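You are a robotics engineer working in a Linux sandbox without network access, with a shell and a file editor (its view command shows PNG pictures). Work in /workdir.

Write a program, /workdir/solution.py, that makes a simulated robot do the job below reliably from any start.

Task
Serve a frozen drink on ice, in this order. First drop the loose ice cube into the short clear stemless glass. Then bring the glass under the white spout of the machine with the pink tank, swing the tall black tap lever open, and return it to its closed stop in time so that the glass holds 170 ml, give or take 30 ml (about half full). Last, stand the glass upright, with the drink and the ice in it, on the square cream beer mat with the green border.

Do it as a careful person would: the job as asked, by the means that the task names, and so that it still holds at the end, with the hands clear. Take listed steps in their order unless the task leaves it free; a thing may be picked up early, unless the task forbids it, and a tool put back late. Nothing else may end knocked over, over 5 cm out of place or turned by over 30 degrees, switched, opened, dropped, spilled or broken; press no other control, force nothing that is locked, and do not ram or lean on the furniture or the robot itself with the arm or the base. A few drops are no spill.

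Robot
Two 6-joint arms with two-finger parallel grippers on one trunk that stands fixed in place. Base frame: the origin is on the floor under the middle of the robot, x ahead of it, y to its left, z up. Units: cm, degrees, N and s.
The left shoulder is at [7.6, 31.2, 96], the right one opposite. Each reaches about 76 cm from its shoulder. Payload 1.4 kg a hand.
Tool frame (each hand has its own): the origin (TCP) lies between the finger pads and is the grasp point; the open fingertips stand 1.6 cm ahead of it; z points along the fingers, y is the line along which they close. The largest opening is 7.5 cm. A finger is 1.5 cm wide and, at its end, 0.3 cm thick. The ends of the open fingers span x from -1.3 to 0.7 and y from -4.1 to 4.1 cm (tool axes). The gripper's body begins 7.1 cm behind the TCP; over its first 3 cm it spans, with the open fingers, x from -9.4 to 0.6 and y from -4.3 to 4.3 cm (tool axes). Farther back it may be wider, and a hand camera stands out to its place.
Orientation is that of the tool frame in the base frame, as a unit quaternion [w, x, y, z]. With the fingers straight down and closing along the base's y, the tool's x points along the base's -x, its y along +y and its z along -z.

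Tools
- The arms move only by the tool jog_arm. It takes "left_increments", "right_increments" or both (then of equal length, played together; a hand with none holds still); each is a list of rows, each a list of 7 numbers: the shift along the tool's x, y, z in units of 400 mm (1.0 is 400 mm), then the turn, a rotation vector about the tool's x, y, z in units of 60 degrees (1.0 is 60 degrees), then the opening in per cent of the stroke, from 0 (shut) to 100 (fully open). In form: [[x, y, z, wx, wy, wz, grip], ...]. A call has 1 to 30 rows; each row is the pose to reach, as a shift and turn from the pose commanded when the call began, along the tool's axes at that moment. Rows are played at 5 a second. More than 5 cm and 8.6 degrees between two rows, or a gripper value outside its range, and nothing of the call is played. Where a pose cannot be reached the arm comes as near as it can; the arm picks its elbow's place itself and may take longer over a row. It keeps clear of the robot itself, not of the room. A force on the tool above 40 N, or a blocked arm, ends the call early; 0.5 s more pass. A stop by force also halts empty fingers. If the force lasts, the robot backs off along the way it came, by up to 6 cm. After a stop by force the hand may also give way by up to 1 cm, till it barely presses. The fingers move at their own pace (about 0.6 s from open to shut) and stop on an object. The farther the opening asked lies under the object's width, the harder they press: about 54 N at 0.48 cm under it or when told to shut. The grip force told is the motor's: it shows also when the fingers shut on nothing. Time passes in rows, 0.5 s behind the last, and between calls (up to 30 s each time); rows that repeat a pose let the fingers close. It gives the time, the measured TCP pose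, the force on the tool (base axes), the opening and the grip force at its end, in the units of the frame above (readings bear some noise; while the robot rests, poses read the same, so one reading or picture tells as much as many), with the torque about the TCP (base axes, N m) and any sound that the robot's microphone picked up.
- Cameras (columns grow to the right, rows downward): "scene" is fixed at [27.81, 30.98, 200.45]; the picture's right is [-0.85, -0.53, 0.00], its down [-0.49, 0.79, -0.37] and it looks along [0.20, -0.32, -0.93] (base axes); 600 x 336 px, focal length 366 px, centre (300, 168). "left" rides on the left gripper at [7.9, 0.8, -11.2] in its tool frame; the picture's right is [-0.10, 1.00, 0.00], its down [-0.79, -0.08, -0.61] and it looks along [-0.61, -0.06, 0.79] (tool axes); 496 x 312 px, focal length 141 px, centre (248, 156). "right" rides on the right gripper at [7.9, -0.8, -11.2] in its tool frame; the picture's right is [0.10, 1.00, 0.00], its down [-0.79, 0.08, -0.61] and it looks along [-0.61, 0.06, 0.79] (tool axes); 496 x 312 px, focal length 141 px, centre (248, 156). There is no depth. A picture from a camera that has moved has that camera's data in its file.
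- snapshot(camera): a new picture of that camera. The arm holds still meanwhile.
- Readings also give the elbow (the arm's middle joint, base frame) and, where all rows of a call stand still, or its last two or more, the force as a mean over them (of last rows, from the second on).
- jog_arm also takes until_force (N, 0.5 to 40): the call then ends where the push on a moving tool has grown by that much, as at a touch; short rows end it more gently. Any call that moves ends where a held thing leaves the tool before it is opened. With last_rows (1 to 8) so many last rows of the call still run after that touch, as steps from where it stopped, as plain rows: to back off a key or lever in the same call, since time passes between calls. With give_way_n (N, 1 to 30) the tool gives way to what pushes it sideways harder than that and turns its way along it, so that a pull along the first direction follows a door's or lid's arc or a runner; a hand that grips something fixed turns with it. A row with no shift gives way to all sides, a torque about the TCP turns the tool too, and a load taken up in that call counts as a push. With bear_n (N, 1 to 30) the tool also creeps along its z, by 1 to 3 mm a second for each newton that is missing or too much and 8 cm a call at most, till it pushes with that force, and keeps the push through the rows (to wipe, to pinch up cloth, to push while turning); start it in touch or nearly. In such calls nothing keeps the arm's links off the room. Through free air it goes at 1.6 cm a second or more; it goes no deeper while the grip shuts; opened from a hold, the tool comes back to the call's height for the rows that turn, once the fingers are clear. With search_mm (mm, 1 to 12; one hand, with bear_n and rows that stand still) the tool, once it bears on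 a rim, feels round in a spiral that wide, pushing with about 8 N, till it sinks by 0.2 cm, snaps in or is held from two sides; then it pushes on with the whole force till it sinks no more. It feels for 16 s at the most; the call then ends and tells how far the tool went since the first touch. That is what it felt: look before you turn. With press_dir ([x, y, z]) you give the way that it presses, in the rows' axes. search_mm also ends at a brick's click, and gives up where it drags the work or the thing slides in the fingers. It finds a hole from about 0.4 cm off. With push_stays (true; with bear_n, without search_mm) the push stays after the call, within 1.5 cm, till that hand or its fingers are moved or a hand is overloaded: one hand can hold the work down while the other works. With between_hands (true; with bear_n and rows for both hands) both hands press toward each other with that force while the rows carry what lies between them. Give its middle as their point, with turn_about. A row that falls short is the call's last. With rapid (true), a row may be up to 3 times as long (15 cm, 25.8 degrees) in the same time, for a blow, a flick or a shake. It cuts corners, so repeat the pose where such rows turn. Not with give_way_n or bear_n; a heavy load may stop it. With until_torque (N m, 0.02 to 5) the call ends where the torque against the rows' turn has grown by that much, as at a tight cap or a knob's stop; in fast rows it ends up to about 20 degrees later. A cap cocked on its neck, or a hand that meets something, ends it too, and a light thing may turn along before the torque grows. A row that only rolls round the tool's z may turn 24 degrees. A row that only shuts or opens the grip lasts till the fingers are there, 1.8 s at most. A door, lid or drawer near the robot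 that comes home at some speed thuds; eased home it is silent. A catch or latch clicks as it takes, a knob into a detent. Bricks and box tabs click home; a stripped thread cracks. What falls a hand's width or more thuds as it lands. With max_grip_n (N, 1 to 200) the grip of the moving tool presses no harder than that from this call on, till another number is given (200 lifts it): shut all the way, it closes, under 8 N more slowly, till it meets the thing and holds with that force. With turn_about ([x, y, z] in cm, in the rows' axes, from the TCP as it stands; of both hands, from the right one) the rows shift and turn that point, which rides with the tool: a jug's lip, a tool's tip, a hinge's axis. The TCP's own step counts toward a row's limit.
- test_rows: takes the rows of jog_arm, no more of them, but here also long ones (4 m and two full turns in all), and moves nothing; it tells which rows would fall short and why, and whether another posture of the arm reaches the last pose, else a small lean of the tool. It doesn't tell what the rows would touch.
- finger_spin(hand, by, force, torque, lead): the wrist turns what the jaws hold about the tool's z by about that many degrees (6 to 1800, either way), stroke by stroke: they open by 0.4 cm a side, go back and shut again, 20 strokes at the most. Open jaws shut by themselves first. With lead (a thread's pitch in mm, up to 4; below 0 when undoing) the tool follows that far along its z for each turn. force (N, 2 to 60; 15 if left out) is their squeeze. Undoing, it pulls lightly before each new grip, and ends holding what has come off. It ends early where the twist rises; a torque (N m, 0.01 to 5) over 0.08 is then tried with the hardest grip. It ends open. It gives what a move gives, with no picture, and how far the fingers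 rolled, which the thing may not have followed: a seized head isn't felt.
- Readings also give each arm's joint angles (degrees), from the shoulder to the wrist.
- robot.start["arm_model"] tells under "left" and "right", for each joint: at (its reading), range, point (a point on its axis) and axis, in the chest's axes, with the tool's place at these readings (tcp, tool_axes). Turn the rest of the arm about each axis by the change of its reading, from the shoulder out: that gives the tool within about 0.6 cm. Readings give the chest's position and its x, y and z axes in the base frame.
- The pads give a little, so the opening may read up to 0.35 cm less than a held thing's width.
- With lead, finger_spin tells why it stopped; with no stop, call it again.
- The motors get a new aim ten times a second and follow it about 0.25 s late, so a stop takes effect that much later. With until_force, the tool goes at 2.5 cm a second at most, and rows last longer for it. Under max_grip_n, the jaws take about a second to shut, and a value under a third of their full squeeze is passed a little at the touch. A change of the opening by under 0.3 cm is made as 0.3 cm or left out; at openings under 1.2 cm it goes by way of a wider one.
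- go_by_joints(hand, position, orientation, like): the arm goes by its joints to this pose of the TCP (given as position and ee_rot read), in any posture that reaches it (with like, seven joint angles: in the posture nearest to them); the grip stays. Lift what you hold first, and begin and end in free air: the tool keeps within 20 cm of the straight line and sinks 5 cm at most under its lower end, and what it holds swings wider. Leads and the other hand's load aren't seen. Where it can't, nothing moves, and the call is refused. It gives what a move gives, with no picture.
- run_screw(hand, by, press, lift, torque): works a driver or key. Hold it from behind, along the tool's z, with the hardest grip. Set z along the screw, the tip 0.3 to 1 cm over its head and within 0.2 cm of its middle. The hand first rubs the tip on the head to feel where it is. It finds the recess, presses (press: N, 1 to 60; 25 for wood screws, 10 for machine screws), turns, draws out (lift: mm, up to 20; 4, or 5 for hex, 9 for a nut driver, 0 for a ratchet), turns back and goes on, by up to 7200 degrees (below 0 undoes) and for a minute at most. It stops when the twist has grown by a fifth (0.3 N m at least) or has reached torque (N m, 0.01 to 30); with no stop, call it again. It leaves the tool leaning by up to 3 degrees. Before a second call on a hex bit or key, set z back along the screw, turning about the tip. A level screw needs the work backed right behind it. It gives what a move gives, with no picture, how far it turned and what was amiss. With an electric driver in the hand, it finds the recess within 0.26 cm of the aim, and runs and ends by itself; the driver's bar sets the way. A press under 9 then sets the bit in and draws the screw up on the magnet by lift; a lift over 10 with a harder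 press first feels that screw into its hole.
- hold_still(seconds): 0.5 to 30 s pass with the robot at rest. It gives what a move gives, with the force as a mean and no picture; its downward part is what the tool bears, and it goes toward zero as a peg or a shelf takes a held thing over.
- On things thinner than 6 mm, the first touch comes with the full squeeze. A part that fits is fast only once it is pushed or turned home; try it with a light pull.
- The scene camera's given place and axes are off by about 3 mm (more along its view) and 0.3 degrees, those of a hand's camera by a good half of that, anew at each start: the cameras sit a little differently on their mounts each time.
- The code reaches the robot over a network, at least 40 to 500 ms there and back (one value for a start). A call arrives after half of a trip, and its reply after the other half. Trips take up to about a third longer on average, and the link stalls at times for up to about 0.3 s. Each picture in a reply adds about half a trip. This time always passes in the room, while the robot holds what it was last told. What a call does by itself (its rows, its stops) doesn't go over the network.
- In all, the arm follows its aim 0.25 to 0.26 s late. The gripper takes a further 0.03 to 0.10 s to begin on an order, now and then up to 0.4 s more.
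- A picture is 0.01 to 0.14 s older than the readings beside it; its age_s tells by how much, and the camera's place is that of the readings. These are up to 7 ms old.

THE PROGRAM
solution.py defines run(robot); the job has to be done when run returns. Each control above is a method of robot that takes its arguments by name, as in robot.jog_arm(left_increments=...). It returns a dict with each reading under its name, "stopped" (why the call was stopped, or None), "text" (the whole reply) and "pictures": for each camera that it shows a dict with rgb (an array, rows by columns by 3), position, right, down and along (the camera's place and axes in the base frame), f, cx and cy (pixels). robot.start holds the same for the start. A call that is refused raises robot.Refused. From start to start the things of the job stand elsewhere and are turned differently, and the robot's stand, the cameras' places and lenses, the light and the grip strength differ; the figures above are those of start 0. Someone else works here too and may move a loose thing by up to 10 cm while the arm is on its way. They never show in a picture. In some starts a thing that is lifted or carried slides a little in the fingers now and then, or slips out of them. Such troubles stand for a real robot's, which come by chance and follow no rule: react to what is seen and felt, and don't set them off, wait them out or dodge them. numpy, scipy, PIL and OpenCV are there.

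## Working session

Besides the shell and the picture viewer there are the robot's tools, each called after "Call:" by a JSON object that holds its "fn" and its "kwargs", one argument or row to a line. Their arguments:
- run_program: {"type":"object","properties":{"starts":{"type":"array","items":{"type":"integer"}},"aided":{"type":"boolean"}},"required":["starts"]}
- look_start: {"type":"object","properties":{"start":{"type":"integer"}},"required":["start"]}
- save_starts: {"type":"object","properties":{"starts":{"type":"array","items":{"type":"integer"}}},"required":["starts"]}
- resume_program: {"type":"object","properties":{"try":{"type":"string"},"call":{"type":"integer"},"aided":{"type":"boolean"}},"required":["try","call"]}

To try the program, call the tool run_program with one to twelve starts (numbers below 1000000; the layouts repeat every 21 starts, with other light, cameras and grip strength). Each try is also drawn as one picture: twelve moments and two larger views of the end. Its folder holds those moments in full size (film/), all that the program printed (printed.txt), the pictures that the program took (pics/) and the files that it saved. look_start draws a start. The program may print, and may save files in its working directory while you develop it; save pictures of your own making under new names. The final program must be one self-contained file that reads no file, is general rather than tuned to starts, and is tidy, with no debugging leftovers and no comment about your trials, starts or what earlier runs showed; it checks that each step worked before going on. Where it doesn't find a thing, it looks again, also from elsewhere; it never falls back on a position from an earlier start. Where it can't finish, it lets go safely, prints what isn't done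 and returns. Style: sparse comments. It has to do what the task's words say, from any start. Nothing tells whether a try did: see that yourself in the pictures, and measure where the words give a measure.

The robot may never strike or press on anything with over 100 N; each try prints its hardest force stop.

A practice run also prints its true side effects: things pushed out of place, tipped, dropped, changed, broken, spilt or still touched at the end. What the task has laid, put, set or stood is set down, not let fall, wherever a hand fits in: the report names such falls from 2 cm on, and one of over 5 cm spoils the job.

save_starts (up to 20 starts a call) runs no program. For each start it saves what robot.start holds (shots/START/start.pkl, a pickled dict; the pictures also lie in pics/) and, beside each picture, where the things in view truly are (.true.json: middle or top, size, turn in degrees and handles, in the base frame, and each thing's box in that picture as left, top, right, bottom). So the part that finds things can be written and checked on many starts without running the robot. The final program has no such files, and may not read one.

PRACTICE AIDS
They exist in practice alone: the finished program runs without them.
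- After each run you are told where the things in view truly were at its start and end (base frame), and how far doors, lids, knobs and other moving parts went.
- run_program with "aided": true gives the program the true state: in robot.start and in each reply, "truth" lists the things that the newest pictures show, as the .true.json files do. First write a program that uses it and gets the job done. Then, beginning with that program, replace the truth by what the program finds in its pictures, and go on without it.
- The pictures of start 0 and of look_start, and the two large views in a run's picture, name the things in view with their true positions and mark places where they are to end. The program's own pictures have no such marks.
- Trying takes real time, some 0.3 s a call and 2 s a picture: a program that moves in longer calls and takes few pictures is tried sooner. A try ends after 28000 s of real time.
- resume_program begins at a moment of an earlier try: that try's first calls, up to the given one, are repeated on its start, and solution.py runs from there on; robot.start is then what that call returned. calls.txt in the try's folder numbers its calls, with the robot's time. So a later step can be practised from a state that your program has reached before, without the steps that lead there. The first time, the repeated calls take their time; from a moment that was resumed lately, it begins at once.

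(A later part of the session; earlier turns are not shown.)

```bash
cd /workdir && cat dev/a_see.py; cat dev/c_trace.py; ls runs | tail -20
```

```text
"""Serve a frozen drink on ice: cube into the glass, fill it at the tap, stand it on the beer mat.

Things are found by laying their outlines on the pictures. Units: cm, degrees, N, s, ml.
"""
from contextlib import suppress

import cv2
import numpy as np
from scipy.interpolate import PchipInterpolator
from scipy.spatial.transform import Rotation
from scipy.stats import theilslopes

COUNTER = 90.0
EDGE = 46.0  # the nearest that the counter comes
TRAY = 3.0
ICE = 2.4
MAT = 9.4
GLASS_HEIGHT = 9.2
GLASS_RADIUS = PchipInterpolator([0, 0.6, 1.5, 2.5, 3.5, 5, 6.5, 8, 9.2],
                                 [2.05, 2.55, 3.17, 3.56, 3.78, 3.77, 3.54, 3.25, 3.08])
DRINK_RADIUS = PchipInterpolator([0.4, 1.2, 2.2, 3.1, 4, 5, 6, 9.2], [1.74, 2.54, 3.48, 3.67, 3.8, 3.65, 3.48, 2.95])
BOTTLE_RADIUS = PchipInterpolator([0, 14], [3.7, 3.7])
SERVING = 170.0
UP = np.array([0.0, 0.0, 1.0])

# The machine, from the point of the counter under its spout.
SET_BACK = 16.0
PIVOT = np.array([-2.5, 0.0, 31.0])
HANDLE = np.array([-2.8, 0.0, 39.5])
TRAY_HALF = np.array([6.0, 9.0])
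KEEP_OFF = np.array([  # x, y, radius, and how far ahead of its grasp point a hand can meet it
    [0, 0, 1.8, 1.5], [4.3, 7.5, 1, 1.5], [2.5, 10.5, 0, -7], *[[x, 11.5, 0, 1.5] for x in (6, 10, 14, 18)]])
MACHINE_EDGES = [  # two ends and the darker side
    *[edge for s in (-1, 1) for edge in (
        ([-3.3, 1.4 * s, 31.5], [-3.3, 1.4 * s, 41.3], [0, -s, 0]),
        ([0, 1.8 * s, 25.5], [0, 1.8 * s, 30.5], [0, s, 0]),
        ([6, 3.4 * s, 12.6], [6, 3.4 * s, 14.4], [0, -s, 0]),
        ([6, -3.1, 13.5 + 1.15 * s], [6, 3.1, 13.5 + 1.15 * s], [0, 0, -s]),
        ([6, 11.5 * s, 5], [6, 11.5 * s, 25], [0, s, 0]),
        ([6, 4 * s, 26.6], [6, 10.5 * s, 26.6], [0, 0, 1]))],
    ([-3.5, -1.1, 41.6], [-3.5, 1.1, 41.6], [0, 0, -1]),
    ([-3.5, -1.1, 31.0], [-3.5, 1.1, 31.0], [0, 0, 1])]


# Geometry

def unit(v):
    return v / (np.linalg.norm(v, axis=-1, keepdims=True) + 1e-9)


def toward(heading):
    a = np.radians(heading)
    return np.stack([np.cos(a), np.sin(a), 0 * a], -1)


def heading_of(v):
    return np.degrees(np.arctan2(v[..., 1], v[..., 0]))


def apart(a, b):
    return np.linalg.norm(a[..., :2] - b[..., :2], axis=-1)


def span(half, step):
    n = round(half / step)
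    return np.arange(-n, n + 1) * step


def grid(*axes):
    return np.stack(np.meshgrid(*axes, indexing='ij'), -1).reshape(-1, len(axes)).astype(float)


def turn(degrees):
    return Rotation.from_rotvec(degrees, degrees=True).as_matrix()


def degrees_of(matrix):
    return Rotation.from_matrix(matrix).as_rotvec(degrees=True)


def facing(heading, pitch):
    """Tool axes for fingers that point along the heading, pitched down, and close level."""
    z = toward(heading) * np.cos(np.radians(pitch)) - UP * np.sin(np.radians(pitch))
    y = toward(heading + 90.0)
    return np.stack([np.cross(y, z), y, z], 1)


def volume(level):
    """The drink in the glass when it stands this high with the cube afloat."""
    z = np.linspace(0.3, max(level, 0.3), 60)
    return max(np.mean(np.pi * GLASS_RADIUS(z) ** 2) * (z[-1] - z[0]) - ICE ** 3, 0.0)


# Pictures

class View:
    """A picture with its camera's place and axes."""

    def __init__(self, picture):
        self.rgb = picture['rgb'].astype(np.float32)
        self.eye = np.array(picture['position'], float)
        self.axes = np.array([picture['right'], picture['down'], picture['along']], float)
        self.f = picture['f']
        self.centre = np.array([picture['cx'], picture['cy']]) - 0.5

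    def project(self, points):
        d = (points - self.eye) @ self.axes.T
        return self.centre + self.f * d[..., :2] / np.maximum(d[..., 2:], 0.01)

    def sample(self, image, points):
        uv = np.clip(self.project(points), -9, 9999).astype(np.float32)
        return cv2.remap(image, uv[..., 0], uv[..., 1], cv2.INTER_LINEAR)

    def around(self, image, places, radius, count=12):
        """The image on a circle about each place, square to the line of sight."""
        sight = unit(places - self.eye)[:, None]
        across = unit(np.cross(UP, sight))
        a = np.linspace(0, 2 * np.pi, count, endpoint=False)[:, None]
        return self.sample(image, places[:, None] + radius * (across * np.cos(a) + np.cross(sight, across) * np.sin(a)))

    def at_height(self, pose, height):
        """The pose, slid along the line of sight to this height."""
        return np.r_[self.eye + (pose[:3] - self.eye) * (height - self.eye[2]) / (pose[2] - self.eye[2]), pose[3:]]

    def match(self, field, outline, poses):
        """How well the outline lies on the field's edges, for each pose."""
        image, fold = field
        scores = []
        for i in range(0, len(poses), 3000):
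            points, normals, weights = outline(self.eye, poses[i:i + 3000])
            n = normals @ self.axes[0] + 1j * (normals @ self.axes[1])
            n = (n / (abs(n) + 1e-9))[..., None] ** fold
            seen = self.sample(image, points)
            weights = np.atleast_3d(weights)
            fit = (seen[..., 0::2] * n.real + seen[..., 1::2] * n.imag) * weights
            scores.append(fit.sum((1, 2)) / weights.sum((1, 2)))
        return np.concatenate(scores)

    def refine(self, field, outline, pose, stages, middle=0.0):
        """Grid searches about the pose; a stage gives (half, step) along the sight, across, up and in yaw."""
        sight = unit(pose[:3] + UP * middle - self.eye)
        across = unit(np.cross(UP, sight))
        basis = np.eye(len(pose))
        basis[:3, :3] = sight, across, np.cross(sight, across)
        for stage in stages:
            poses = pose + grid(*[span(*s) for s in stage]) @ basis
            scores = self.match(field, outline, poses)
            pose = poses[scores.argmax()]
        return scores.max(), pose

    def line_planes(self):
        """Normals and lengths of the straight lines in a hand's picture, without the gripper's own."""
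        grey = np.sqrt(self.rgb.mean(2))
        grey = np.clip(grey / np.percentile(grey, 98) * 240, 0, 255).astype(np.uint8)
        grey = cv2.resize(grey, None, fx=2, fy=2, interpolation=cv2.INTER_CUBIC)
        lines = cv2.createLineSegmentDetector(cv2.LSD_REFINE_STD, 0.6, 0.6, 1.0).detect(grey)[0]
        ends = (np.zeros((0, 2, 2)) if lines is None else lines.reshape(-1, 2, 2)) / 2 - 0.25 - self.centre
        length = np.linalg.norm(ends[:, 0] - ends[:, 1], axis=1)
        u, v = ends.mean(1).T
        keep = (length > 12) & ((abs(u) > 118) | (v < np.maximum(abs(u) - 55, 0) - 26))
        rays = ends[keep] / self.f @ self.axes[:2] + self.axes[2]
        return unit(np.cross(rays[:, 0], rays[:, 1])), length[keep]


def blur(image, sigma):
    return cv2.GaussianBlur(image, (0, 0), sigma)


def step_field(image, floor):
    """Edges, pointing to the darker side; a slope of `floor` a pixel counts half."""
    image = blur(image, 0.8)
    slope = -np.dstack([cv2.Sobel(image, -1, 1, 0), cv2.Sobel(image, -1, 0, 1)]) / 8
    return slope / (np.linalg.norm(slope, axis=2, keepdims=True) + floor), 1


def line_field(view):
    """Faint dark lines and faint bright lines; clutter and hard edges count little."""
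    grey = blur(np.sqrt(view.rgb.mean(2) + 4), 0.9)
    x, y, xx, yy, xy = (cv2.Sobel(grey, -1, *order) for order in ((1, 0), (0, 1), (2, 0), (0, 2), (1, 1)))
    size = np.hypot(xx - yy, 2 * xy)
    faint = 6 * np.percentile(size, 30) + 1e-3
    gain = 2 * faint / (faint ** 2 + 0.5 * size ** 2 + blur(size ** 2, 3) + 0.3 * (x * x + y * y))
    lines = np.dstack([(xx - yy) * gain, 2 * xy * gain])
    dark = np.clip((xx + yy) / (size + 1e-6), -1, 1)[..., None]
    return np.dstack([lines * np.maximum(dark, 0), lines * np.minimum(dark, 0)]).astype(np.float32), 2


def pinkness(view):
    r, g, _ = (view.rgb + 1).transpose(2, 0, 1)
    return r - g * np.median((r / g)[::4, ::4])


# Outlines: points, the normals that they show in the picture, and weights

def yawed(points, poses):
    c, s = np.cos(np.radians(poses[:, 3:4])), np.sin(np.radians(poses[:, 3:4]))
    x, y, z = points.T
    return np.stack([c * x - s * y, s * x + c * y, z + 0 * c], -1)


def cube_outline(eye, poses):
    faces = [(a * np.eye(3)[i], b * np.eye(3)[i - 1]) for i in range(3) for a in (-1, 1) for b in (-1, 1)]
    a, b = np.repeat(np.array(faces), 3, 0).transpose(1, 0, 2)
    along = np.cross(a, b)
    rounded = ICE / 2 - 0.13
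    points = poses[:, None, :3] + yawed((a + b) * rounded + along * np.tile([-0.7, 0, 0.7], 12)[:, None], poses)
    sight = unit(points - eye)
    a, b, along = (yawed(v, poses) for v in (a, b, along))
    normals = np.cross(sight, along)
    normals *= np.sign((normals * (a + b)).sum(-1, keepdims=True))
    outermost = (sight * a).sum(-1) * (sight * b).sum(-1) < 0
    return points, normals, outermost * np.linalg.norm(normals, axis=-1)


def mat_outline(eye, poses):
    out = np.repeat(toward(np.arange(4) * 90.0), 9, 0)
    along = np.cross(UP, out)
    glare = 0.002 * np.linalg.norm(poses[0, :3] - eye)
    points = poses[:, None, :3] + yawed(out * (MAT / 2 + glare) + along * np.tile(span(4, 1), 4)[:, None], poses)
    return points, np.cross(points - eye, yawed(along, poses)), np.ones(points.shape[:2])


def wall_outline(eye, poses, radius, z):
    r, slope = radius(z), radius(z, 1)
    d = eye - poses
    cos = (r - slope * (z - d[:, 2:])) / np.hypot(d[:, :1], d[:, 1:2])
    sides = []
    for side in (1, -1):
        out = toward(heading_of(d)[:, None] + side * np.degrees(np.arccos(np.clip(cos, -1, 1))))
        wall = out * r[:, None] + UP * z[:, None]
        length = np.minimum(np.linalg.norm(np.gradient(wall, axis=1), axis=2), 1.5)
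        sides.append((wall + poses[:, None], out - UP * slope[:, None], length * (abs(cos) < 1) + 1e-6))
    return [np.concatenate(part, 1) for part in zip(*sides)]


def glass_outline(eye, poses):
    heights = np.r_[np.linspace(0.15, 1.5, 6), np.linspace(1.9, 9.0, 20)]
    points, normals, weights = wall_outline(eye, poses, GLASS_RADIUS, heights)
    parts = [(points, normals, weights[..., None] * [1, 0])]
    out = toward(np.arange(0, 360, 10.0))
    for radius, height, weight in ((3.08, GLASS_HEIGHT - 0.05, 0.18), (2.05, 0.35, 0.05)):
        ring = poses[:, None] + out * radius + UP * height
        parts.append((ring, np.cross(ring - eye, np.cross(UP, out)), np.full((len(poses), len(out), 2), weight)))
    return [np.concatenate(part, 1) for part in zip(*parts)]


def drink_outline(level):
    heights = np.linspace(1.0, max(level - 0.5, 2.4), 18)
    return lambda eye, poses: wall_outline(eye, poses, DRINK_RADIUS, heights)


def label_outline(eye, poses):
    return wall_outline(eye, poses, BOTTLE_RADIUS, np.linspace(3.5, 13.5, 16))


def machine_outline(eye, poses):
    start, end, darker = (np.repeat(np.array(part, float), 8, 0) for part in zip(*MACHINE_EDGES))
    points = poses[:, None] + start + (end - start) * np.tile(np.linspace(0, 1, 8), len(MACHINE_EDGES))[:, None]
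    normals = np.cross(points - eye, end - start)
    normals *= np.sign((normals * darker).sum(-1, keepdims=True))
    return points, normals, np.tile(np.linalg.norm(end - start, axis=1) ** 0.5, (len(poses), 1))


# Finders: each gives its candidates as (score, pose), the best first

def counter_grid(step, height, near=None, radius=12.0):
    if near is None:
        return grid(np.arange(EDGE - 1, EDGE + 32, step), np.arange(-40, 52, step), [height])
    return grid(near[0] + span(radius, step), near[1] + span(radius, step), [height])


def peaks(places, scores, count, gap):
    scores = scores.copy()
    for _ in range(count):
        best = scores.argmax()
        if np.isfinite(scores[best]):
            yield places[best]
            scores[apart(places, places[best]) < gap] = -np.inf


def ranked(found):
    return sorted(found, key=lambda candidate: -candidate[0])


def find_ice(view, near=None, radius=12.0, floor=COUNTER):
    r, g, b = np.log(view.rgb + 10).transpose(2, 0, 1)
    icy = b + blur(b - r, 0.8)
    smooth, red, field = blur(icy, 1.0), blur(r - g, 0.8), step_field(icy, 0.02)
    places = counter_grid(0.35, floor + ICE / 2, near, radius)
    inside = np.hstack([view.around(smooth, places, 0.85, 8), view.around(smooth, places, 0.3, 4)])
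    outside = view.around(smooth, places, 2.4, 16)
    contrast = np.percentile(inside, 20, 1) - np.percentile(outside, 75, 1)
    contrast[(outside == 0).sum(1) > 3] = -np.inf
    found = []
    for place in peaks(places, contrast, 6, 2.5):
        score, pose = view.refine(field, cube_outline, np.r_[place, 0], [
            [(1.5, 1.5), (0.6, 0.15), (0.6, 0.15), (45, 9)], [(1.6, 0.2), (0.1, 0.05), (0.1, 0.05), (9, 3)]])
        centre = pose[None, :3]
        spot = max(view.around(red, centre, size).max() for size in (0.2, 0.5, 0.8))
        if spot - np.median(view.around(red, centre, 2.4)) < 0.1:
            found.append((score, pose))
    return ranked(found)


def fit_mat(view, place):
    green = view.rgb[..., 1]
    field = step_field(green, 0.045 * np.percentile(green, 99))
    return view.refine(field, mat_outline, np.r_[place[:2], COUNTER + 0.15, 0], [
        [(3, 1), (1.5, 0.3), (1.2, 0.2), (45, 6)], [(1.8, 0.3), (0.3, 0.1), (0.3, 0.1), (4, 2)],
        [(0.4, 0.1), (0.08, 0.04), (0.08, 0.04), (1, 0.5)]])


def find_mat(view):
    places = counter_grid(0.7, COUNTER + 0.15)
    green, out = blur(view.rgb[..., 1], 1.0), toward(np.arange(0, 360, 22.5))
    inside = view.sample(green, places[:, None] + np.vstack([out * 2.8, out[::2] * 1.4]))
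    outside = view.sample(green, places[:, None] + out * 7.4)
    found = (fit_mat(view, place) for place in peaks(places, inside.mean(1) - np.percentile(outside, 60, 1), 3, 4))
    return ranked((score, pose) for score, pose in found if abs(pose[2] - COUNTER) < 2.5)


def find_glass(view, near=None, radius=12.0, floor=COUNTER):
    field = line_field(view)
    places = counter_grid(0.35, floor, near, radius)

    def evidence(score, pose):
        return score * np.sqrt(view.f / np.maximum((pose + 4 * UP - view.eye) @ view.axes[2], 8))

    found = []
    for place in peaks(places, evidence(view.match(field, glass_outline, places), places), 5, 1.5):
        score, pose = view.refine(field, glass_outline, place, [
            [(1.6, 0.4), (0.45, 0.15), (0.75, 0.15)], [(0.5, 0.1), (0.12, 0.04), (0.15, 0.05)]], 4)
        found.append((evidence(score, pose), pose))
    return ranked(found)


def drink_level(view, base):
    """Fits a plane to the drink's top, for it sloshes under the tap."""
    z, u = np.arange(1.0, GLASS_HEIGHT, 0.04), span(0.88, 0.055)
    across = unit(np.cross(UP, base - view.eye))
    section = base + (DRINK_RADIUS(z)[:, None] * u)[..., None] * across + UP * z[:, None, None]
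    pink = view.sample(pinkness(view), section)
    body = np.percentile(np.median(pink, 1), 90)
    if body < 15:
        return 0.0
    top = ((pink > 0.5 * body) * z[:, None]).max(0)
    tilts = grid(span(1.5, 0.05), np.arange(0, 1.6, 0.04))
    rest = top - tilts @ [u, np.sqrt(1 - u * u)]
    levels = np.median(rest, 1)
    return levels[np.minimum(abs(rest - levels[:, None]), 0.3).sum(1).argmin()]


def fit_drink(view, base, level, reach):
    """The filled glass near a given place: score and place."""
    return view.refine(step_field(pinkness(view), 4.0), drink_outline(level), base, [
        [(3 * reach, reach / 2), (reach, reach / 6), (reach, reach / 6)], [(0.6, 0.1), (0.15, 0.05), (0.2, 0.05)]], 3)


def find_drink(view, near=None, radius=12.0, floor=COUNTER):
    pink = blur(pinkness(view), 1.0)
    places = counter_grid(0.5, floor, near, radius)
    inside = np.percentile(view.around(pink, places + 3 * UP, 2.0), 25, 1)
    outside = np.percentile(view.around(pink, places + 3 * UP, 5.0), 60, 1)
    return ranked(fit_drink(view, place, 5.5, 0.9) for place in peaks(places, inside - outside, 3, 3))


def find_bottle(view):
    places = grid(EDGE + np.arange(2, 26, 0.5), np.arange(20, 70, 0.25), [COUNTER])
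    scores = view.match(step_field(np.log(view.rgb[..., 2] + 20), 0.05), label_outline, places)
    return [(scores.max(), places[scores.argmax()])]


def find_machine(view, near=None, radius=2.0):
    field = step_field(np.log(view.rgb[..., 1] + 20), 0.04)
    if near is None:
        places = grid(EDGE + SET_BACK + np.arange(-4, 11), np.arange(-50, 0, 0.25), COUNTER + span(1.2, 0.3))
    else:
        places = near + grid(span(radius, 0.5), span(radius, 0.2), span(1.2, 0.2))
    place = places[view.match(field, machine_outline, places).argmax()]
    return [view.refine(field, machine_outline, place, [[(0.8, 0.1), (0.25, 0.05), (0.25, 0.05)]], 25)]


# ---- development trace ----
import pickle as _pk, inspect as _in, time as _tm, traceback as _tb
np.set_printoptions(precision=2, suppress=True, linewidth=200)
_T = {}; _V = []; _out = []
def _log(*a): _out.append(' '.join(str(x) for x in a))
def _who():
    return '<'.join(f.function for f in _in.stack(0)[2:] if f.function not in ('w', 'run', 'attempt', '_run0', '_run_code', '_run_module_as_main', '<lambda>', 'glide', '<module>', '<genexpr>'))[:60]
def _hpr(R):
    z = R[:, 2]; y = R[:, 1]; h = np.degrees(np.arctan2(-y[0], y[1]))
    return np.array([h, np.degrees(np.arctan2(-z[2], z @ toward(h))), np.degrees(np.arcsin(y[2]))]).round(1)
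class _Robot:
    def __init__(s, r): s.r = r; s.start = r.start; s.Refused = r.Refused; s.n = 0; s.note(r.start)
    def note(s, rep):
        t = rep.get('truth')
        if t:
            for x in (t['things'] if isinstance(t, dict) else t):
                if x['name'] in ('ice cube', 'juice glass', 'beer mat', 'frozen drink tap'):
                    k = x['name'].split()[-1]; v = (x['centre'], x.get('tilt'), x.get('now'))
                    if _T.get(k) != v: _T[k] = v; _log('      TRUE', k, *v)
    def __getattr__(s, name):
        def w(**kw):
            s.n += 1; rep = getattr(s.r, name)(**kw); s.note(rep)
            if rep.get('stopped'): _log('      STOPPED', rep['stopped'][:100])
            if name == 'snapshot': _log('   #%d snap' % s.n, kw['camera'])
            snd = [l for l in rep.get('text', '').split('\n') if 'sound' in l.lower() or 'heard' in l.lower()]
            if snd: _log('      SOUND', snd)
            return rep
        return w
def _wrap_arm():
    play, look, reach = Arm.play, Arm.look, Arm.reach
    def w(s, poses, **k):
        try: return play(s, poses, **k)
        finally:
            p, R = s.pose(); r = s.reading
            _log('#%d t%.0f' % (s.robot.n, r['clock']), s.side[0], p.round(1), _hpr(R), 'trim', s.trim.round(1), 'w', s.width(), 'F', r[s.side + '_contact_force'], _who())
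    Arm.play = w
    def w(s, *a, **k):
        v = look(s, *a, **k); _log('      look', s.side[0], 'twist', degrees_of(s.twist).round(1), 'rise %.2f' % s.rise, _who())
        _V.append(dict(n=s.robot.n, side=s.side, who=_who(), T=dict(_T), pose=s.pose(), width=s.width(), pic=dict(rgb=v.rgb.astype(np.uint8), position=v.eye.copy(), right=v.axes[0], down=v.axes[1], along=v.axes[2], f=v.f, cx=v.centre[0] + .5, cy=v.centre[1] + .5)))
        return v
    Arm.look = w
_wrap_arm()
def _wrap(name):
    f = globals()[name]
    def w(*a, **k):
        t = _tm.process_time(); r = f(*a, **k)
        _log('     ', name, ' | '.join('%.2f %s' % (s, p) for s, p in r[:2]), '(%.1fs)' % (_tm.process_time() - t)); return r
    globals()[name] = w
for _n in ('find_ice', 'find_mat', 'find_glass', 'find_drink', 'find_machine'): _wrap(_n)
def _wrap2():
    g, rf = Job.gauge, View.refine
    def w(s):
        r = g(s); _log('      gauge', s.glass, '%.0f ml' % r, 'level %.2f' % s.level, 'true %.0f' % (187 + (_T['cube'][0][2] - 97.6) * 41.5) if 'cube' in _T else ''); return r
    Job.gauge = w
    def w(s, *a, **k):
        r = rf(s, *a, **k); c = [f.function for f in _in.stack(0)[1:3]]
        if c[0] == 'hover' or c[1] in ('hover', 'serve'): _log('      refine %.2f' % r[0], r[1])
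        return r
    View.refine = w
_wrap2()
_run0 = run
_print0 = print
def print(*a): _log('PRINT', *a); _print0(str(a[0])[:110])
def run(robot):
    try: _run0(_Robot(robot))
    finally:
        open('trace.txt', 'w').write('\n'.join(_out) + '\n'); _pk.dump(_V, open('views.pkl', 'wb'))
028_start107
029_start107
030_start107
031_start107
032_start107
033_start107
034_start112
034_start113
034_start114
034_start115
034_start116
034_start117
034_start118
034_start119
035_start120
035_start121
035_start122
035_start123
035_start124
035_start125
```

```bash
cd /workdir && cat dev/pics.py; ls runs/035_start122 runs/035_start122/film; cat runs/035_start122/printed.txt; grep -n "TRUE glass\|TRUE cube\|gauge\|PRINT\|SOUND\|swing\|convey" runs/035_start122/trace.txt | cut -c1-200 | tail -90
```

```text
import sys,glob,cv2,numpy as np,json
run,side,a,b,out=sys.argv[1],sys.argv[2],int(sys.argv[3]),int(sys.argv[4]),sys.argv[5]
box=[int(x) for x in sys.argv[6].split(',')] if len(sys.argv)>6 else [0,496,0,312]
k=float(sys.argv[7]) if len(sys.argv)>7 else 1
ims=[]
for f in sorted(glob.glob(f'/workdir/runs/{run}/pics/*.png')):
    n,s=f.split('/')[-1][:-4].split('_')
    if a<=int(n)<=b and s[0] in side:
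        im=cv2.imread(f)[box[2]:box[3],box[0]:box[1]]; im=cv2.resize(im,None,fx=k,fy=k,interpolation=cv2.INTER_CUBIC)
        cv2.putText(im,n+s[0],(2,14),0,0.5,(0,255,255),1); ims.append(im)
c=max(1,1500//ims[0].shape[1])
while len(ims)%c: ims.append(ims[0]*0)
cv2.imwrite(out,np.vstack([np.hstack(ims[i:i+c]) for i in range(0,len(ims),c)]))
runs/035_start122:
calls.txt
film
film.png
pics
printed.txt
solution.py
trace.txt
views.pkl

runs/035_start122/film:
00_0s.png
01_17s.png
02_42s.png
03_63s.png
04_88s.png
05_110s.png
06_139s.png
07_165s.png
08_209s.png
09_247s.png
10_308s.png
11_345s.png
Setback: the right arm stopped in row 6 (right hand): the held thing left the tool; the commanded pose is now 
Setback: the right arm stopped in row 5 (right hand): the held thing left the tool; the commanded pose is now 
Served about 169 ml on ice.
163:      look l twist [-0.8  0.7  0.7] rise -0.09 gauge<fill
164:      gauge [ 62.61 -28.8   93.04] 0 ml level 0.00 true 67
167:#111 t191 r [ 55.3 -28.9 127.9] [  0.1 -38.4  -0.1] trim [0. 0. 0. 0. 0. 0.] w 2.99 F [4.0, 0.2, 2.3] swing<pour<fill
168:      TRUE cube [61.9, -28.4, 95.1] 90 None
170:#112 t193 r [ 58.5 -28.9 129.5] [ -0.1 -13.7  -0.1] trim [0. 0. 0. 0. 0. 0.] w 2.99 F [-4.3, -0.8, 0.6] swing<pour<fill
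171:      TRUE cube [62.1, -28.3, 95.3] 89 None
172:      TRUE cube [62.2, -28.3, 95.2] 91 None
174:      look l twist [-0.8  0.7  0.7] rise -0.09 gauge<pour<fill
175:      gauge [ 61.53 -28.51  93.46] 88 ml level 3.36 true 87
176:      TRUE cube [62.2, -28.3, 95.5] 91 None
177:      TRUE cube [62.1, -28.3, 95.5] 92 None
179:      look l twist [-0.8  0.7  0.7] rise -0.09 gauge<pour<fill
180:      gauge [ 61.53 -28.51  93.46] 95 ml level 3.53 true 100
181:      TRUE cube [61.7, -28.6, 95.7] 90 None
182:      TRUE cube [62.0, -28.7, 95.7] 90 None
184:      look l twist [-0.8  0.7  0.7] rise -0.09 gauge<pour<fill
185:      gauge [ 61.54 -28.45  93.52] 110 ml level 3.86 true 108
186:      TRUE cube [62.1, -28.9, 95.9] 89 None
188:      TRUE cube [61.9, -28.8, 96.0] 91 None
190:      look l twist [-0.8  0.7  0.7] rise -0.09 gauge<pour<fill
191:      gauge [ 61.72 -28.74  93.41] 121 ml level 4.11 true 121
192:      TRUE cube [61.6, -28.6, 96.2] 91 None
193:      TRUE cube [61.8, -28.7, 96.2] 90 None
195:      look l twist [-0.8  0.7  0.7] rise -0.09 gauge<pour<fill
196:      gauge [ 61.75 -28.77  93.41] 142 ml level 4.57 true 129
197:      TRUE cube [61.9, -28.4, 96.3] 90 None
198:      TRUE cube [61.6, -28.4, 96.4] 90 None
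200:      look l twist [-0.8  0.7  0.7] rise -0.09 gauge<pour<fill
201:      gauge [ 61.75 -28.77  93.41] 150 ml level 4.75 true 137
202:      TRUE cube [62.3, -28.2, 96.8] 94 None
204:#125 t205 r [ 59.5 -29.  129.8] [0.  3.1 0.1] trim [0. 0. 0. 0. 0. 0.] w 2.99 F [-10.2, 0.0, -0.1] swing<pour<fill
205:      TRUE cube [62.5, -27.9, 96.8] 92 None
207:      look l twist [-0.8  0.7  0.7] rise -0.09 gauge<gauge_at_rest<fill
208:      gauge [ 61.19 -28.05  93.67] 147 ml level 4.68 true 154
210:      look l twist [-0.8  0.7  0.7] rise -0.09 gauge<gauge_at_rest<fill
211:      gauge [ 61.16 -28.01  93.67] 144 ml level 4.63 true 154
213:      look l twist [-0.8  0.7  0.7] rise -0.09 gauge<gauge_at_rest<fill
214:      gauge [ 61.31 -28.19  93.58] 148 ml level 4.72 true 154
215:      TRUE cube [62.6, -27.9, 96.7] 89 None
217:#132 t213 r [ 58.6 -28.9 129.6] [  0.2 -13.    0. ] trim [0. 0. 0. 0. 0. 0.] w 2.99 F [6.5, -0.3, 6.2] swing<pour<fill
218:      TRUE cube [61.3, -27.3, 97.0] 84 None
219:      TRUE cube [61.2, -27.4, 97.0] 93 None
222:      look l twist [-0.8  0.7  0.7] rise -0.09 gauge<pour<fill
223:      gauge [ 61.25 -28.12  93.65] 151 ml level 4.78 true 162
224:      TRUE cube [61.2, -27.5, 97.2] 92 None
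226:      look l twist [-0.8  0.7  0.7] rise -0.09 gauge<pour<fill
227:      gauge [ 61.35 -28.23  93.57] 161 ml level 5.01 true 170
228:      TRUE cube [61.2, -27.5, 97.4] 92 None
230:#137 t218 r [ 59.5 -29.  129.8] [0.  3.  0.1] trim [0. 0. 0. 0. 0. 0.] w 2.99 F [-10.2, -0.4, 0.0] swing<pour<fill
232:      look l twist [-0.8  0.7  0.7] rise -0.09 gauge<gauge_at_rest<fill
233:      gauge [ 61.38 -28.26  93.57] 170 ml level 5.21 true 179
235:      look l twist [-0.8  0.7  0.7] rise -0.09 gauge<gauge_at_rest<fill
236:      gauge [ 61.31 -28.19  93.58] 167 ml level 5.14 true 179
238:      look l twist [-0.8  0.7  0.7] rise -0.09 gauge<gauge_at_rest<fill
239:      gauge [ 61.31 -28.19  93.58] 166 ml level 5.11 true 179
243:      look l twist [-0.8  0.7  0.7] rise -0.09 gauge<gauge_at_rest<fill
244:      gauge [ 61.31 -28.19  93.58] 171 ml level 5.22 true 179
246:      look l twist [-0.8  0.7  0.7] rise -0.09 gauge<gauge_at_rest<fill
247:      gauge [ 61.31 -28.19  93.58] 174 ml level 5.29 true 179
249:      look l twist [-0.8  0.7  0.7] rise -0.09 gauge<gauge_at_rest<fill
250:      gauge [ 61.38 -28.26  93.57] 169 ml level 5.19 true 179
272:      TRUE glass [61.9, -28.7, 97.6] 0 None
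274:      TRUE cube [61.2, -27.6, 98.7] 92 None
275:      TRUE glass [61.8, -28.7, 99.0] 2 None
276:#170 t274 r [ 61.9 -28.8 102.5] [ 1.3 22.3  0.1] trim [0.  0.  0.8 0.  0.  0. ] w 6.55 F [-4.4, -0.6, -6.9] reach<convey<carry<serve
277:      TRUE cube [59.6, -29.6, 96.6] 71 None
278:      TRUE glass [59.3, -28.9, 97.6] 0 None
280:#171 t276 r [ 59.8 -28.9 106.2] [ 1.2 15.8  0.1] trim [0. 0. 0. 0. 0. 0.] w 4.68 F [1.0, 1.3, 0.5] reach<convey<carry<serve
281:PRINT Setback: the right arm stopped in row 5 (right hand): the held thing left the tool; the commanded pose is now the measured one
282:      TRUE cube [59.0, -29.6, 97.2] 92 None
284:      TRUE cube [59.0, -29.6, 97.2] 91 None
312:      TRUE cube [59.2, -29.6, 98.4] 91 None
313:      TRUE glass [59.4, -28.9, 98.7] 1 None
314:#197 t319 r [ 59.3 -29.  101.5] [ 1.1 22.6 -0. ] trim [0.  0.  0.8 0.  0.  0. ] w 6.73 F [0.1, -0.3, -5.9] reach<convey<carry<serve
315:      TRUE cube [59.0, -13.6, 96.0] 92 None
316:      TRUE glass [58.9, -13.3, 96.3] 1 None
317:#198 t322 r [ 58.7 -13.6  99. ] [17.  21.   0.3] trim [ 0.   0.  -0.5  0.   0.   0. ] w 6.73 F [3.2, -0.3, -0.5] reach<convey<carry<serve
318:      TRUE cube [52.1, 3.2, 95.7] 92 None
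319:      TRUE glass [52.1, 3.3, 96.1] 1 None
320:#199 t327 r [52.   2.7 98.9] [35.3 21.1  0. ] trim [0. 0. 0. 0. 0. 0.] w 6.73 F [-4.6, -3.8, -4.4] reach<convey<carry<serve
321:      TRUE cube [52.2, 3.2, 95.6] 92 None
322:      TRUE glass [52.1, 3.3, 95.9] 1 None
323:#200 t328 r [52.   2.8 98.7] [35.3 21.2  0.1] trim [ 0.   0.  -0.2  0.   0.   0. ] w 6.73 F [-3.0, -2.3, -3.3] reach<convey<carry<serve
324:      TRUE cube [52.1, 3.1, 94.5] 92 None
325:      TRUE glass [52.3, 3.5, 94.8] 1 None
327:      TRUE cube [52.1, 3.2, 94.5] 92 None
329:      TRUE cube [52.3, 3.2, 94.4] 91 None
330:      TRUE glass [52.4, 3.5, 94.8] 0 None
332:      TRUE cube [52.3, 3.2, 94.4] 92 None
341:PRINT Served about 169 ml on ice.
```

```bash
cd /workdir && ls runs/035_start122/pics | tail -30 | tr '\n' ' '; python3 dev/pics.py 035_start122 lr 150 190 out/a.png 100,400,20,260 1.2
```

```text
168_left.json 168_left.png 170_left.json 170_left.png 172_left.json 172_left.png 177_left.json 177_left.png 179_left.json 179_left.png 181_left.json 181_left.png 187_left.json 187_left.png 191_right.json 191_right.png 195_right.json 195_right.png 198_right.json 198_right.png 211_left.json 211_left.png 216_right.json 216_right.png 219_right.json 219_right.png 222_right.json 222_right.png 244_right.json 244_right.png 
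```

View /workdir/out/a.png

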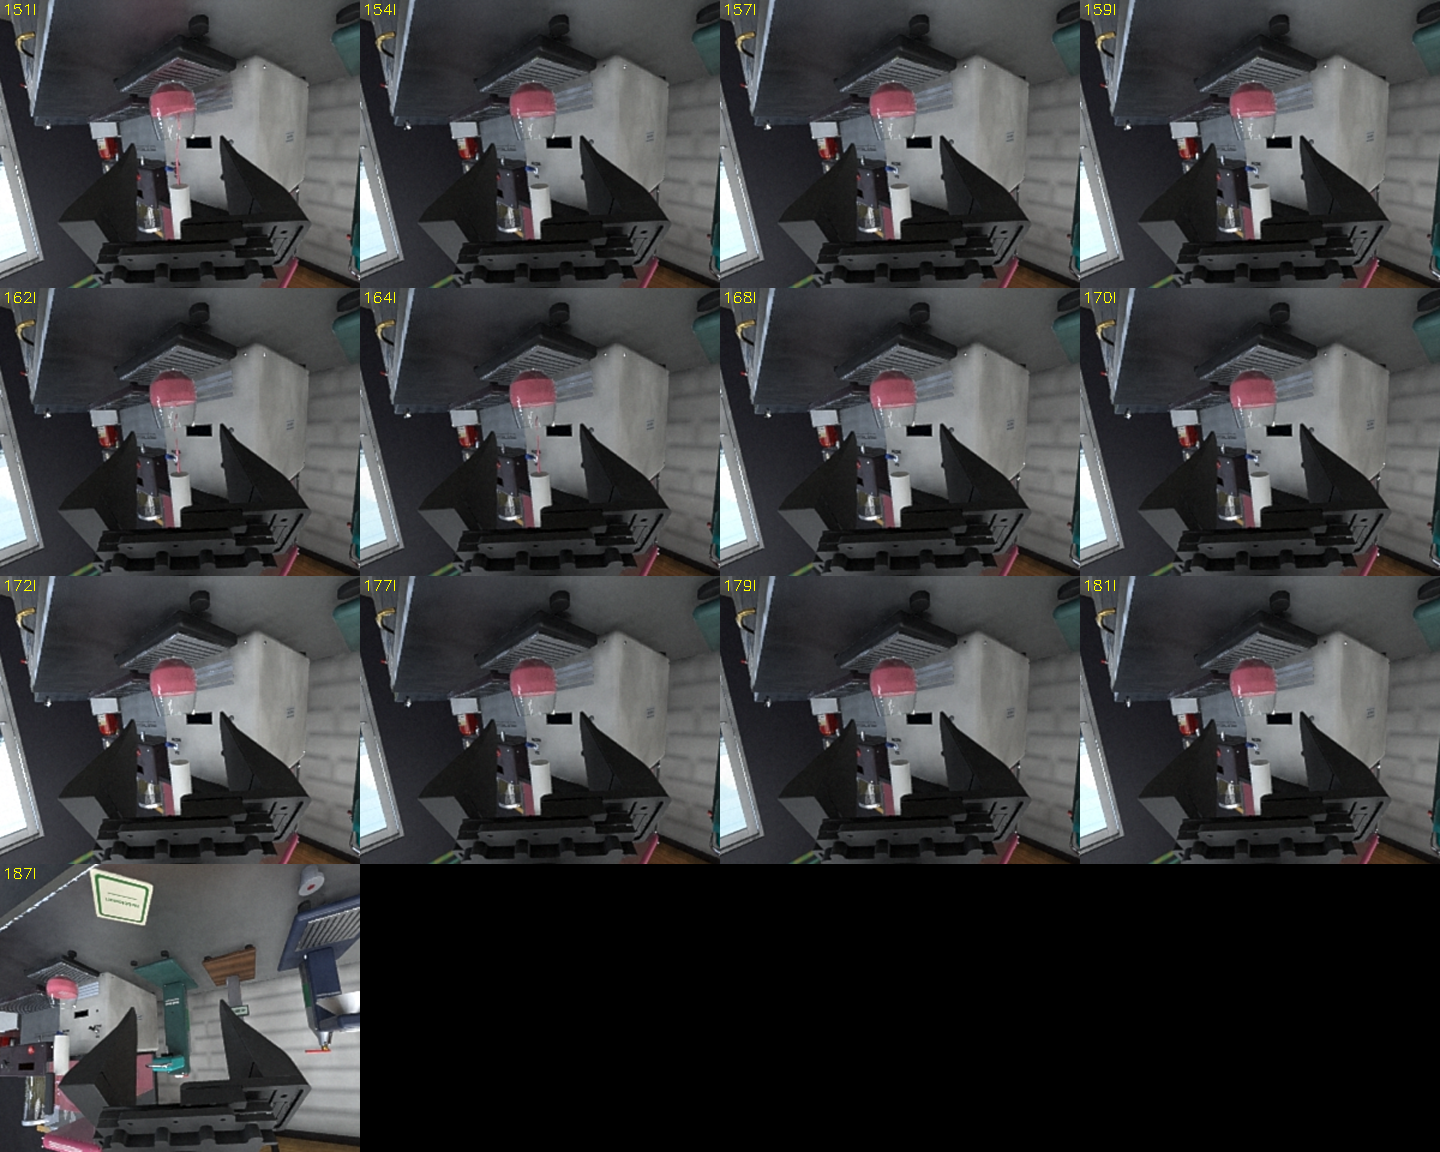

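```bash
cd /workdir && python3 dev/pics.py 035_start122 lr 195 222 out/a.png 90,410,0,220 1.5; sed -n 262,283p runs/035_start122/trace.txt | cut -c1-190
```

```text
#161 t261 r [ 49.3 -28.6 108.9] [ 2.1 28.6 -0.3] trim [0. 0. 0. 0. 0. 0.] w 7.45 F [-0.1, 0.6, 0.4] travel<come_to<sight_glass<serve
   #163 snap right
      look r twist [ 0.3 -1.8  0.7] rise 0.54 sight_glass<serve
      find_drink 0.80 [ 61.69 -28.86  93.2 ] | 0.80 [ 61.9  -28.88  93.16] (0.1s)
#164 t265 r [ 57.2 -28.8 103.8] [ 1.7 22.6  0. ] trim [0. 0. 0. 0. 0. 0.] w 7.45 F [-4.9, 0.3, -2.0] travel<come_to<hover<take_glass<serve
   #166 snap right
      look r twist [ 0.3 -1.7  1. ] rise 0.47 hover<take_glass<serve
      refine 0.76 [ 61.89 -28.92  93.  ]
#167 t268 r [ 61.5 -28.8 102.7] [ 1.4 21.7  0. ] trim [0. 0. 0. 0. 0. 0.] w 7.45 F [-5.3, 0.0, -1.0] reach<take_glass<serve
#168 t270 r [ 61.8 -28.8 100.8] [ 1.4 20.7  0. ] trim [ 0.   0.  -0.5  0.   0.   0. ] w 7.45 F [-0.2, 0.0, 2.8] reach<take_glass<serve
      TRUE glass [61.9, -28.7, 97.6] 0 None
#169 t272 r [ 61.8 -28.9 100.9] [ 1.3 20.3  0.1] trim [ 0.   0.  -0.5  0.   0.   0. ] w 6.55 F [-0.3, 0.4, 1.4] grip<take_glass<serve
      TRUE cube [61.2, -27.6, 98.7] 92 None
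      TRUE glass [61.8, -28.7, 99.0] 2 None
#170 t274 r [ 61.9 -28.8 102.5] [ 1.3 22.3  0.1] trim [0.  0.  0.8 0.  0.  0. ] w 6.55 F [-4.4, -0.6, -6.9] reach<convey<carry<serve
      TRUE cube [59.6, -29.6, 96.6] 71 None
      TRUE glass [59.3, -28.9, 97.6] 0 None
      STOPPED stopped in row 5 (right hand): the held thing left the tool; the commanded pose is now the measured 
#171 t276 r [ 59.8 -28.9 106.2] [ 1.2 15.8  0.1] trim [0. 0. 0. 0. 0. 0.] w 4.68 F [1.0, 1.3, 0.5] reach<convey<carry<serve
PRINT Setback: the right arm stopped in row 5 (right hand): the held thing left the tool; the commanded pose is now the measured one
      TRUE cube [59.0, -29.6, 97.2] 92 None
#172 t278 r [ 59.8 -28.9 106.2] [ 1.2 15.8  0.1] trim [0. 0. 0. 0. 0. 0.] w 7.49 F [0.2, -0.3, -0.2] grip<make_safe
```

View /workdir/out/a.png

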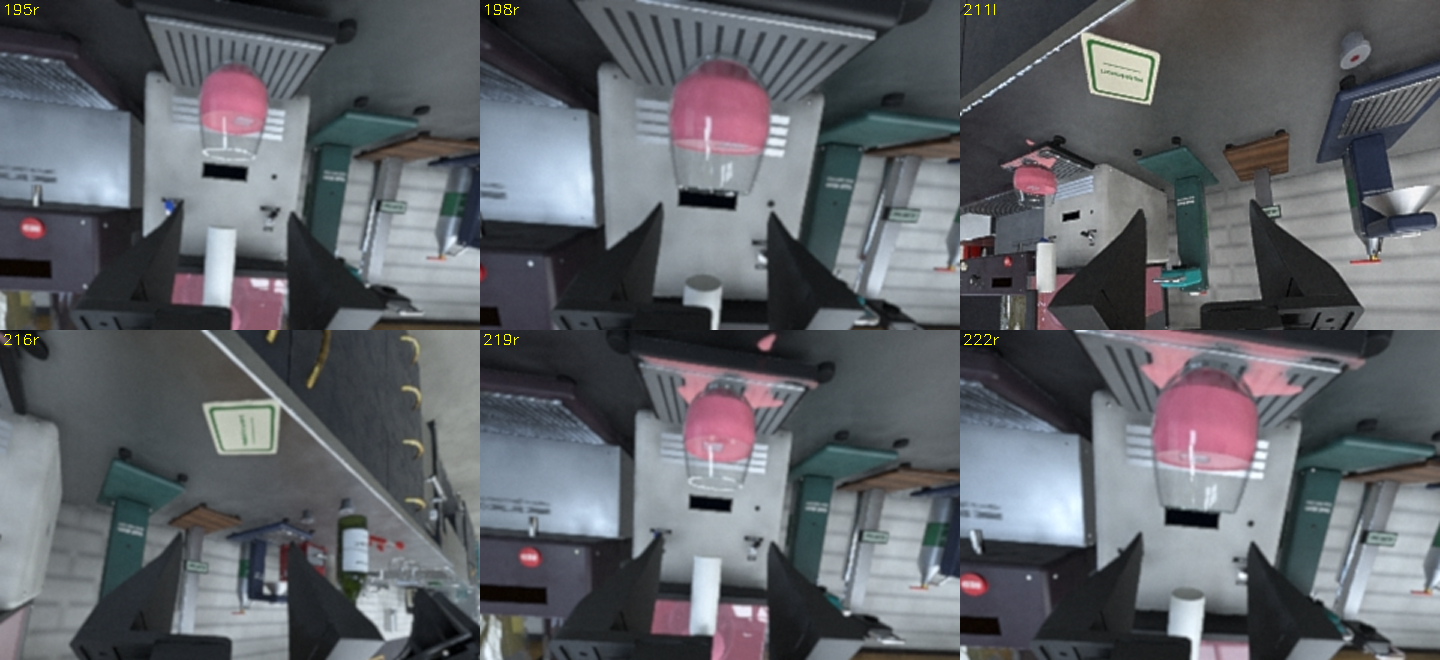

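```bash
cd /workdir && cat dev/wid.py; ls runs | tr '\n' ' '; echo; for r in 019 020 021 022 024 034 035; do python3 dev/wid.py $r 2>&1 | cut -c1-220; done
```

```text
import re,glob,sys
for r in sorted(sum([glob.glob(f'/workdir/runs/{a}*/trace.txt') for a in sys.argv[1:]],[])):
    out=[];cur=None
    for l in open(r):
        m=re.match(r'#(\d+) t(\d+) (\w) .* w ([\d.]+) F .*\] (\S*)',l)
        if not m: continue
        n,t,s,w,who=m.groups(); w=float(w)
        if who.startswith('grip<take_glass') or who.startswith('grip<take_ice'):
            cur=[s,int(t),int(t),[w]]; out.append(cur); continue
        if cur and s==cur[0]:
            if who.startswith('grip<') : cur=None; continue
            cur[2]=int(t)
            if abs(w-cur[3][-1])>0.03: cur[3].append(w)
    print(r.split('/')[-2],' | '.join(f"{s} {b-a}s "+'>'.join(map(str,w)) for s,a,b,w in out))
002_start1 004_start2 005_start2 006_start2 007_start2 008_start2 009_start42 009_start43 009_start44 009_start45 009_start46 009_start47 009_start48 009_start49 009_start50 009_start51 009_start52 009_start53 010_start47 011_start47 012_start47 012_start51 013_start2 014_start2 015_start1 015_start2 015_start3 016_start1 016_start2 017_start2 018_start3 018_start4 018_start5 018_start6 019_start10 019_start11 019_start12 019_start7 019_start8 019_start9 020_start13 020_start14 020_start15 020_start16 020_start17 020_start18 021_start0 021_start13 021_start15 021_start18 021_start19 021_start20 022_start0 022_start12 022_start22 022_start26 022_start36 023_start105 023_start106 023_start107 023_start108 023_start109 023_start110 023_start111 024_start106 024_start107 024_start109 025_start107 026_start107 027_start107 028_start107 029_start107 030_start107 031_start107 032_start107 033_start107 034_start112 034_start113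 034_start114 034_start115 034_start116 034_start117 034_start118 034_start119 035_start120 035_start121 035_start122 035_start123 035_start124 035_start125 
019_start10 l 10s 2.35 | r 18s 6.74 | r 17s 6.75 | l 15s 7.02
019_start11 l 15s 2.36 | r 17s 6.99 | r 18s 7.29>7.12 | l 12s 6.78>6.75
019_start12 l 12s 2.35 | r 18s 6.75
019_start7 l 11s 2.34 | r 16s 7.07>6.85 | r 21s 6.98>6.91>6.72 | l 15s 6.98>6.82>6.78
019_start8 l 13s 2.35 | r 19s 6.93 | r 24s 6.87>6.81>6.7 | l 17s 7.28>7.08
019_start9 l 14s 2.35 | r 17s 6.58 | r 25s 6.75>6.5
020_start13 l 11s 2.38 | r 18s 6.97
020_start14 l 15s 2.34 | r 16s 6.99 | r 22s 7.05
020_start15 l 0s 0.0 | l 15s 2.35 | r 19s 6.88
020_start16 l 12s 2.35 | r 18s 6.68 | r 25s 6.98>6.92
020_start17 l 13s 2.35 | r 3s 6.67>2.3 | r 15s 6.65 | r 21s 6.85>6.74
020_start18 r 12s 6.82 | l 13s 2.37 | r 18s 6.82
021_start0 
021_start13 l 13s 2.38 | r 17s 6.94 | r 22s 7.04 | l 12s 7.04
021_start15 l 15s 2.31 | r 11s 6.88>6.95>6.15 | r 13s 6.71 | r 23s 6.67 | l 14s 6.87
021_start18 r 12s 6.75 | l 12s 2.34 | r 18s 6.72 | r 23s 6.72 | l 12s 7.07
021_start19 l 12s 2.34 | r 18s 7.13 | r 20s 7.06 | l 16s 6.63
021_start20 l 11s 2.36 | r 18s 6.84 | r 18s 7.02 | l 13s 7.04>7.0
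022_start0 l 17s 2.38 | r 9s 6.8>5.97 | r 18s 6.99 | r 23s 6.99 | l 15s 6.99>6.55
022_start12 l 13s 2.35 | r 18s 6.78 | r 22s 6.72 | l 15s 7.24
022_start22 r 15s 6.76 | l 12s 2.39 | r 18s 6.67 | r 22s 6.83
022_start26 r 13s 7.15 | l 14s 2.35 | r 20s 6.97 | r 23s 7.12 | l 18s 6.97>6.9
022_start36 l 19s 2.38 | r 18s 6.7 | r 20s 6.83 | l 18s 6.96
024_start106 r 14s 6.88>6.84 | l 13s 2.36 | r 18s 6.76 | r 22s 6.84>6.8
024_start107 l 11s 2.35 | r 18s 6.89 | r 21s 7.06 | l 12s 6.93>6.82
024_start109 l 14s 2.37 | r 20s 6.92 | r 19s 7.18 | l 16s 6.85>6.73
034_start112 l 11s 2.35 | r 14s 6.97 | r 17s 6.95 | l 13s 6.95
034_start113 l 11s 2.37 | r 14s 6.93 | r 17s 6.87>6.84 | l 14s 6.84>6.81
034_start114 l 16s 2.34 | r 13s 6.75 | r 18s 6.83>6.79
034_start115 l 11s 2.45>2.41 | r 15s 6.88 | r 15s 6.77 | l 14s 7.2
034_start116 l 14s 2.36>2.32>2.4>2.32 | r 13s 6.96 | r 17s 7.0>6.84 | l 6s 6.8>6.72>0.56 | l 10s 6.76>6.72>6.68
034_start117 l 11s 2.35 | r 16s 6.66 | r 16s 6.66 | l 12s 7.08
034_start118 l 13s 2.35>2.31 | r 14s 6.95 | r 19s 7.13>6.93 | l 13s 7.04
034_start119 l 16s 2.37 | r 15s 6.86 | r 20s 7.0
035_start120 l 13s 2.36 | r 14s 6.78 | r 18s 6.83 | l 16s 6.87>6.65
035_start121 l 16s 2.37 | r 17s 6.9>6.38 | r 20s 6.69>6.51>6.29
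035_start122 l 14s 2.34 | r 6s 6.55>0.65 | r 11s 6.59 | r 4s 6.55>4.68 | r 15s 6.73
035_start123 r 13s 6.8 | l 12s 2.38 | r 15s 6.8 | r 17s 6.7 | l 12s 7.06
035_start124 l 12s 2.38 | r 13s 7.19 | r 16s 7.06 | l 13s 6.7
035_start125 l 15s 2.37 | r 16s 6.96 | r 18s 7.22 | l 13s 6.88
```

```bash
cd /workdir && head -c 1500 runs/023_start107/calls.txt; echo; grep -l "left the tool" runs/*/printed.txt; cat dev/drop.py; cat dev/probe.py
```

```text
1 2.7 s jog_arm
2 4.0 s jog_arm
3 6.0 s jog_arm
4 7.2 s hold_still
5 7.4 s snapshot
6 10.6 s jog_arm
7 11.9 s jog_arm
8 13.8 s jog_arm
9 15.0 s hold_still
10 15.2 s snapshot
11 18.2 s jog_arm
12 19.4 s hold_still
13 19.6 s snapshot
14 22.6 s jog_arm
15 23.8 s hold_still
16 23.9 s snapshot
17 26.9 s jog_arm
18 29.9 s jog_arm
19 31.1 s hold_still
20 31.3 s snapshot
21 35.1 s jog_arm
22 38.0 s jog_arm
23 39.2 s hold_still
24 39.4 s snapshot
25 43.8 s jog_arm
26 45.7 s jog_arm
27 46.9 s hold_still
28 47.1 s snapshot
29 51.5 s jog_arm
30 52.7 s hold_still
31 52.9 s snapshot
32 56.5 s jog_arm
33 57.7 s hold_still
34 57.9 s snapshot
35 61.4 s jog_arm
36 62.7 s jog_arm
37 63.9 s hold_still
38 64.1 s snapshot
39 67.4 s jog_arm
40 68.5 s jog_arm
41 71.8 s jog_arm
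42 73.5 s jog_arm
43 75.4 s jog_arm
44 78.4 s jog_arm
45 79.5 s hold_still
46 79.8 s snapshot
47 82.3 s jog_arm
48 84.0 s jog_arm
49 85.3 s jog_arm
50 87.2 s jog_arm
51 88.5 s hold_still
52 88.6 s snapshot
53 93.6 s jog_arm
54 97.1 s jog_arm
55 98.3 s hold_still
56 98.5 s snapshot
57 101.3 s jog_arm
58 102.5 s hold_still
59 102.7 s snapshot
60 106.0 s jog_arm
61 107.6 s jog_arm
62 109.5 s jog_arm
63 111.6 s jog_arm
64 115.5 s jog_arm
65 117.4 s jog_arm
66 121.7 s jog_arm
67 123.4 s jog_arm
68 125.7 s jog_arm
69 127.4 s jog_arm
70 129.1 s jog_arm
71 130.8 s jog_arm
72 132.4 s jog_arm
73 134.1 s jog_arm
74 135.3 s hold_still
75 135.5 s snapshot
76 137.9 s jog_arm
77 139.6 s jog_arm
78 140.8 s hold_still
79 141.0 s snapshot
80 14
runs/015_start3/printed.txt
runs/020_start17/printed.txt
runs/022_start0/printed.txt
runs/023_start106/printed.txt
runs/023_start107/printed.txt
runs/034_start116/printed.txt
runs/035_start122/printed.txt
import numpy as np
from scipy.spatial.transform import Rotation
def show(r):
    t = r.get('truth'); s = ''
    if t:
        for x in (t['things'] if isinstance(t, dict) else t):
            if x['name'] in ('juice glass',): s = f"{x['centre']} {x.get('tilt')}"
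    print(r.get('clock'), r['right_position'], 'w', r['right_grip_width'], s, (r.get('stopped') or '')[:40])
def run(robot):
    r = robot.start
    for d, n in (([-3.5, 0, 0], 6), ([0, DY, 0], 16)):
        w, *xyz = r['right_ee_rot']; R = Rotation.from_quat([*xyz, w]).as_matrix()
        r = robot.jog_arm(right_increments=[[*(np.array(d) * k / n @ R / 40), 0, 0, 0, 0] for k in range(1, n + 1)])
        show(r)
        if r['stopped']: return
    show(robot.jog_arm(right_increments=[[0] * 6 + [100]] * 3))
    show(robot.hold_still(seconds=2))
import numpy as np
def show(r):
    print(r.get('clock'), 'R', r['right_position'], r['right_ee_rot'], 'w', r['right_grip_width'], 'gf', r['right_grasp_force'], 'F', r['right_contact_force'], r.get('stopped'))
    t = r.get('truth')
    if t:
        for x in (t['things'] if isinstance(t, dict) else t):
            if x['name'] in ('ice cube', 'juice glass'):
                print('   ', x['name'], x['centre'], x.get('tilt'))
def run(robot):
    show(robot.start)
    for _ in range(3):
        show(robot.hold_still(seconds=0.5))
    robot.snapshot(camera='right')
```

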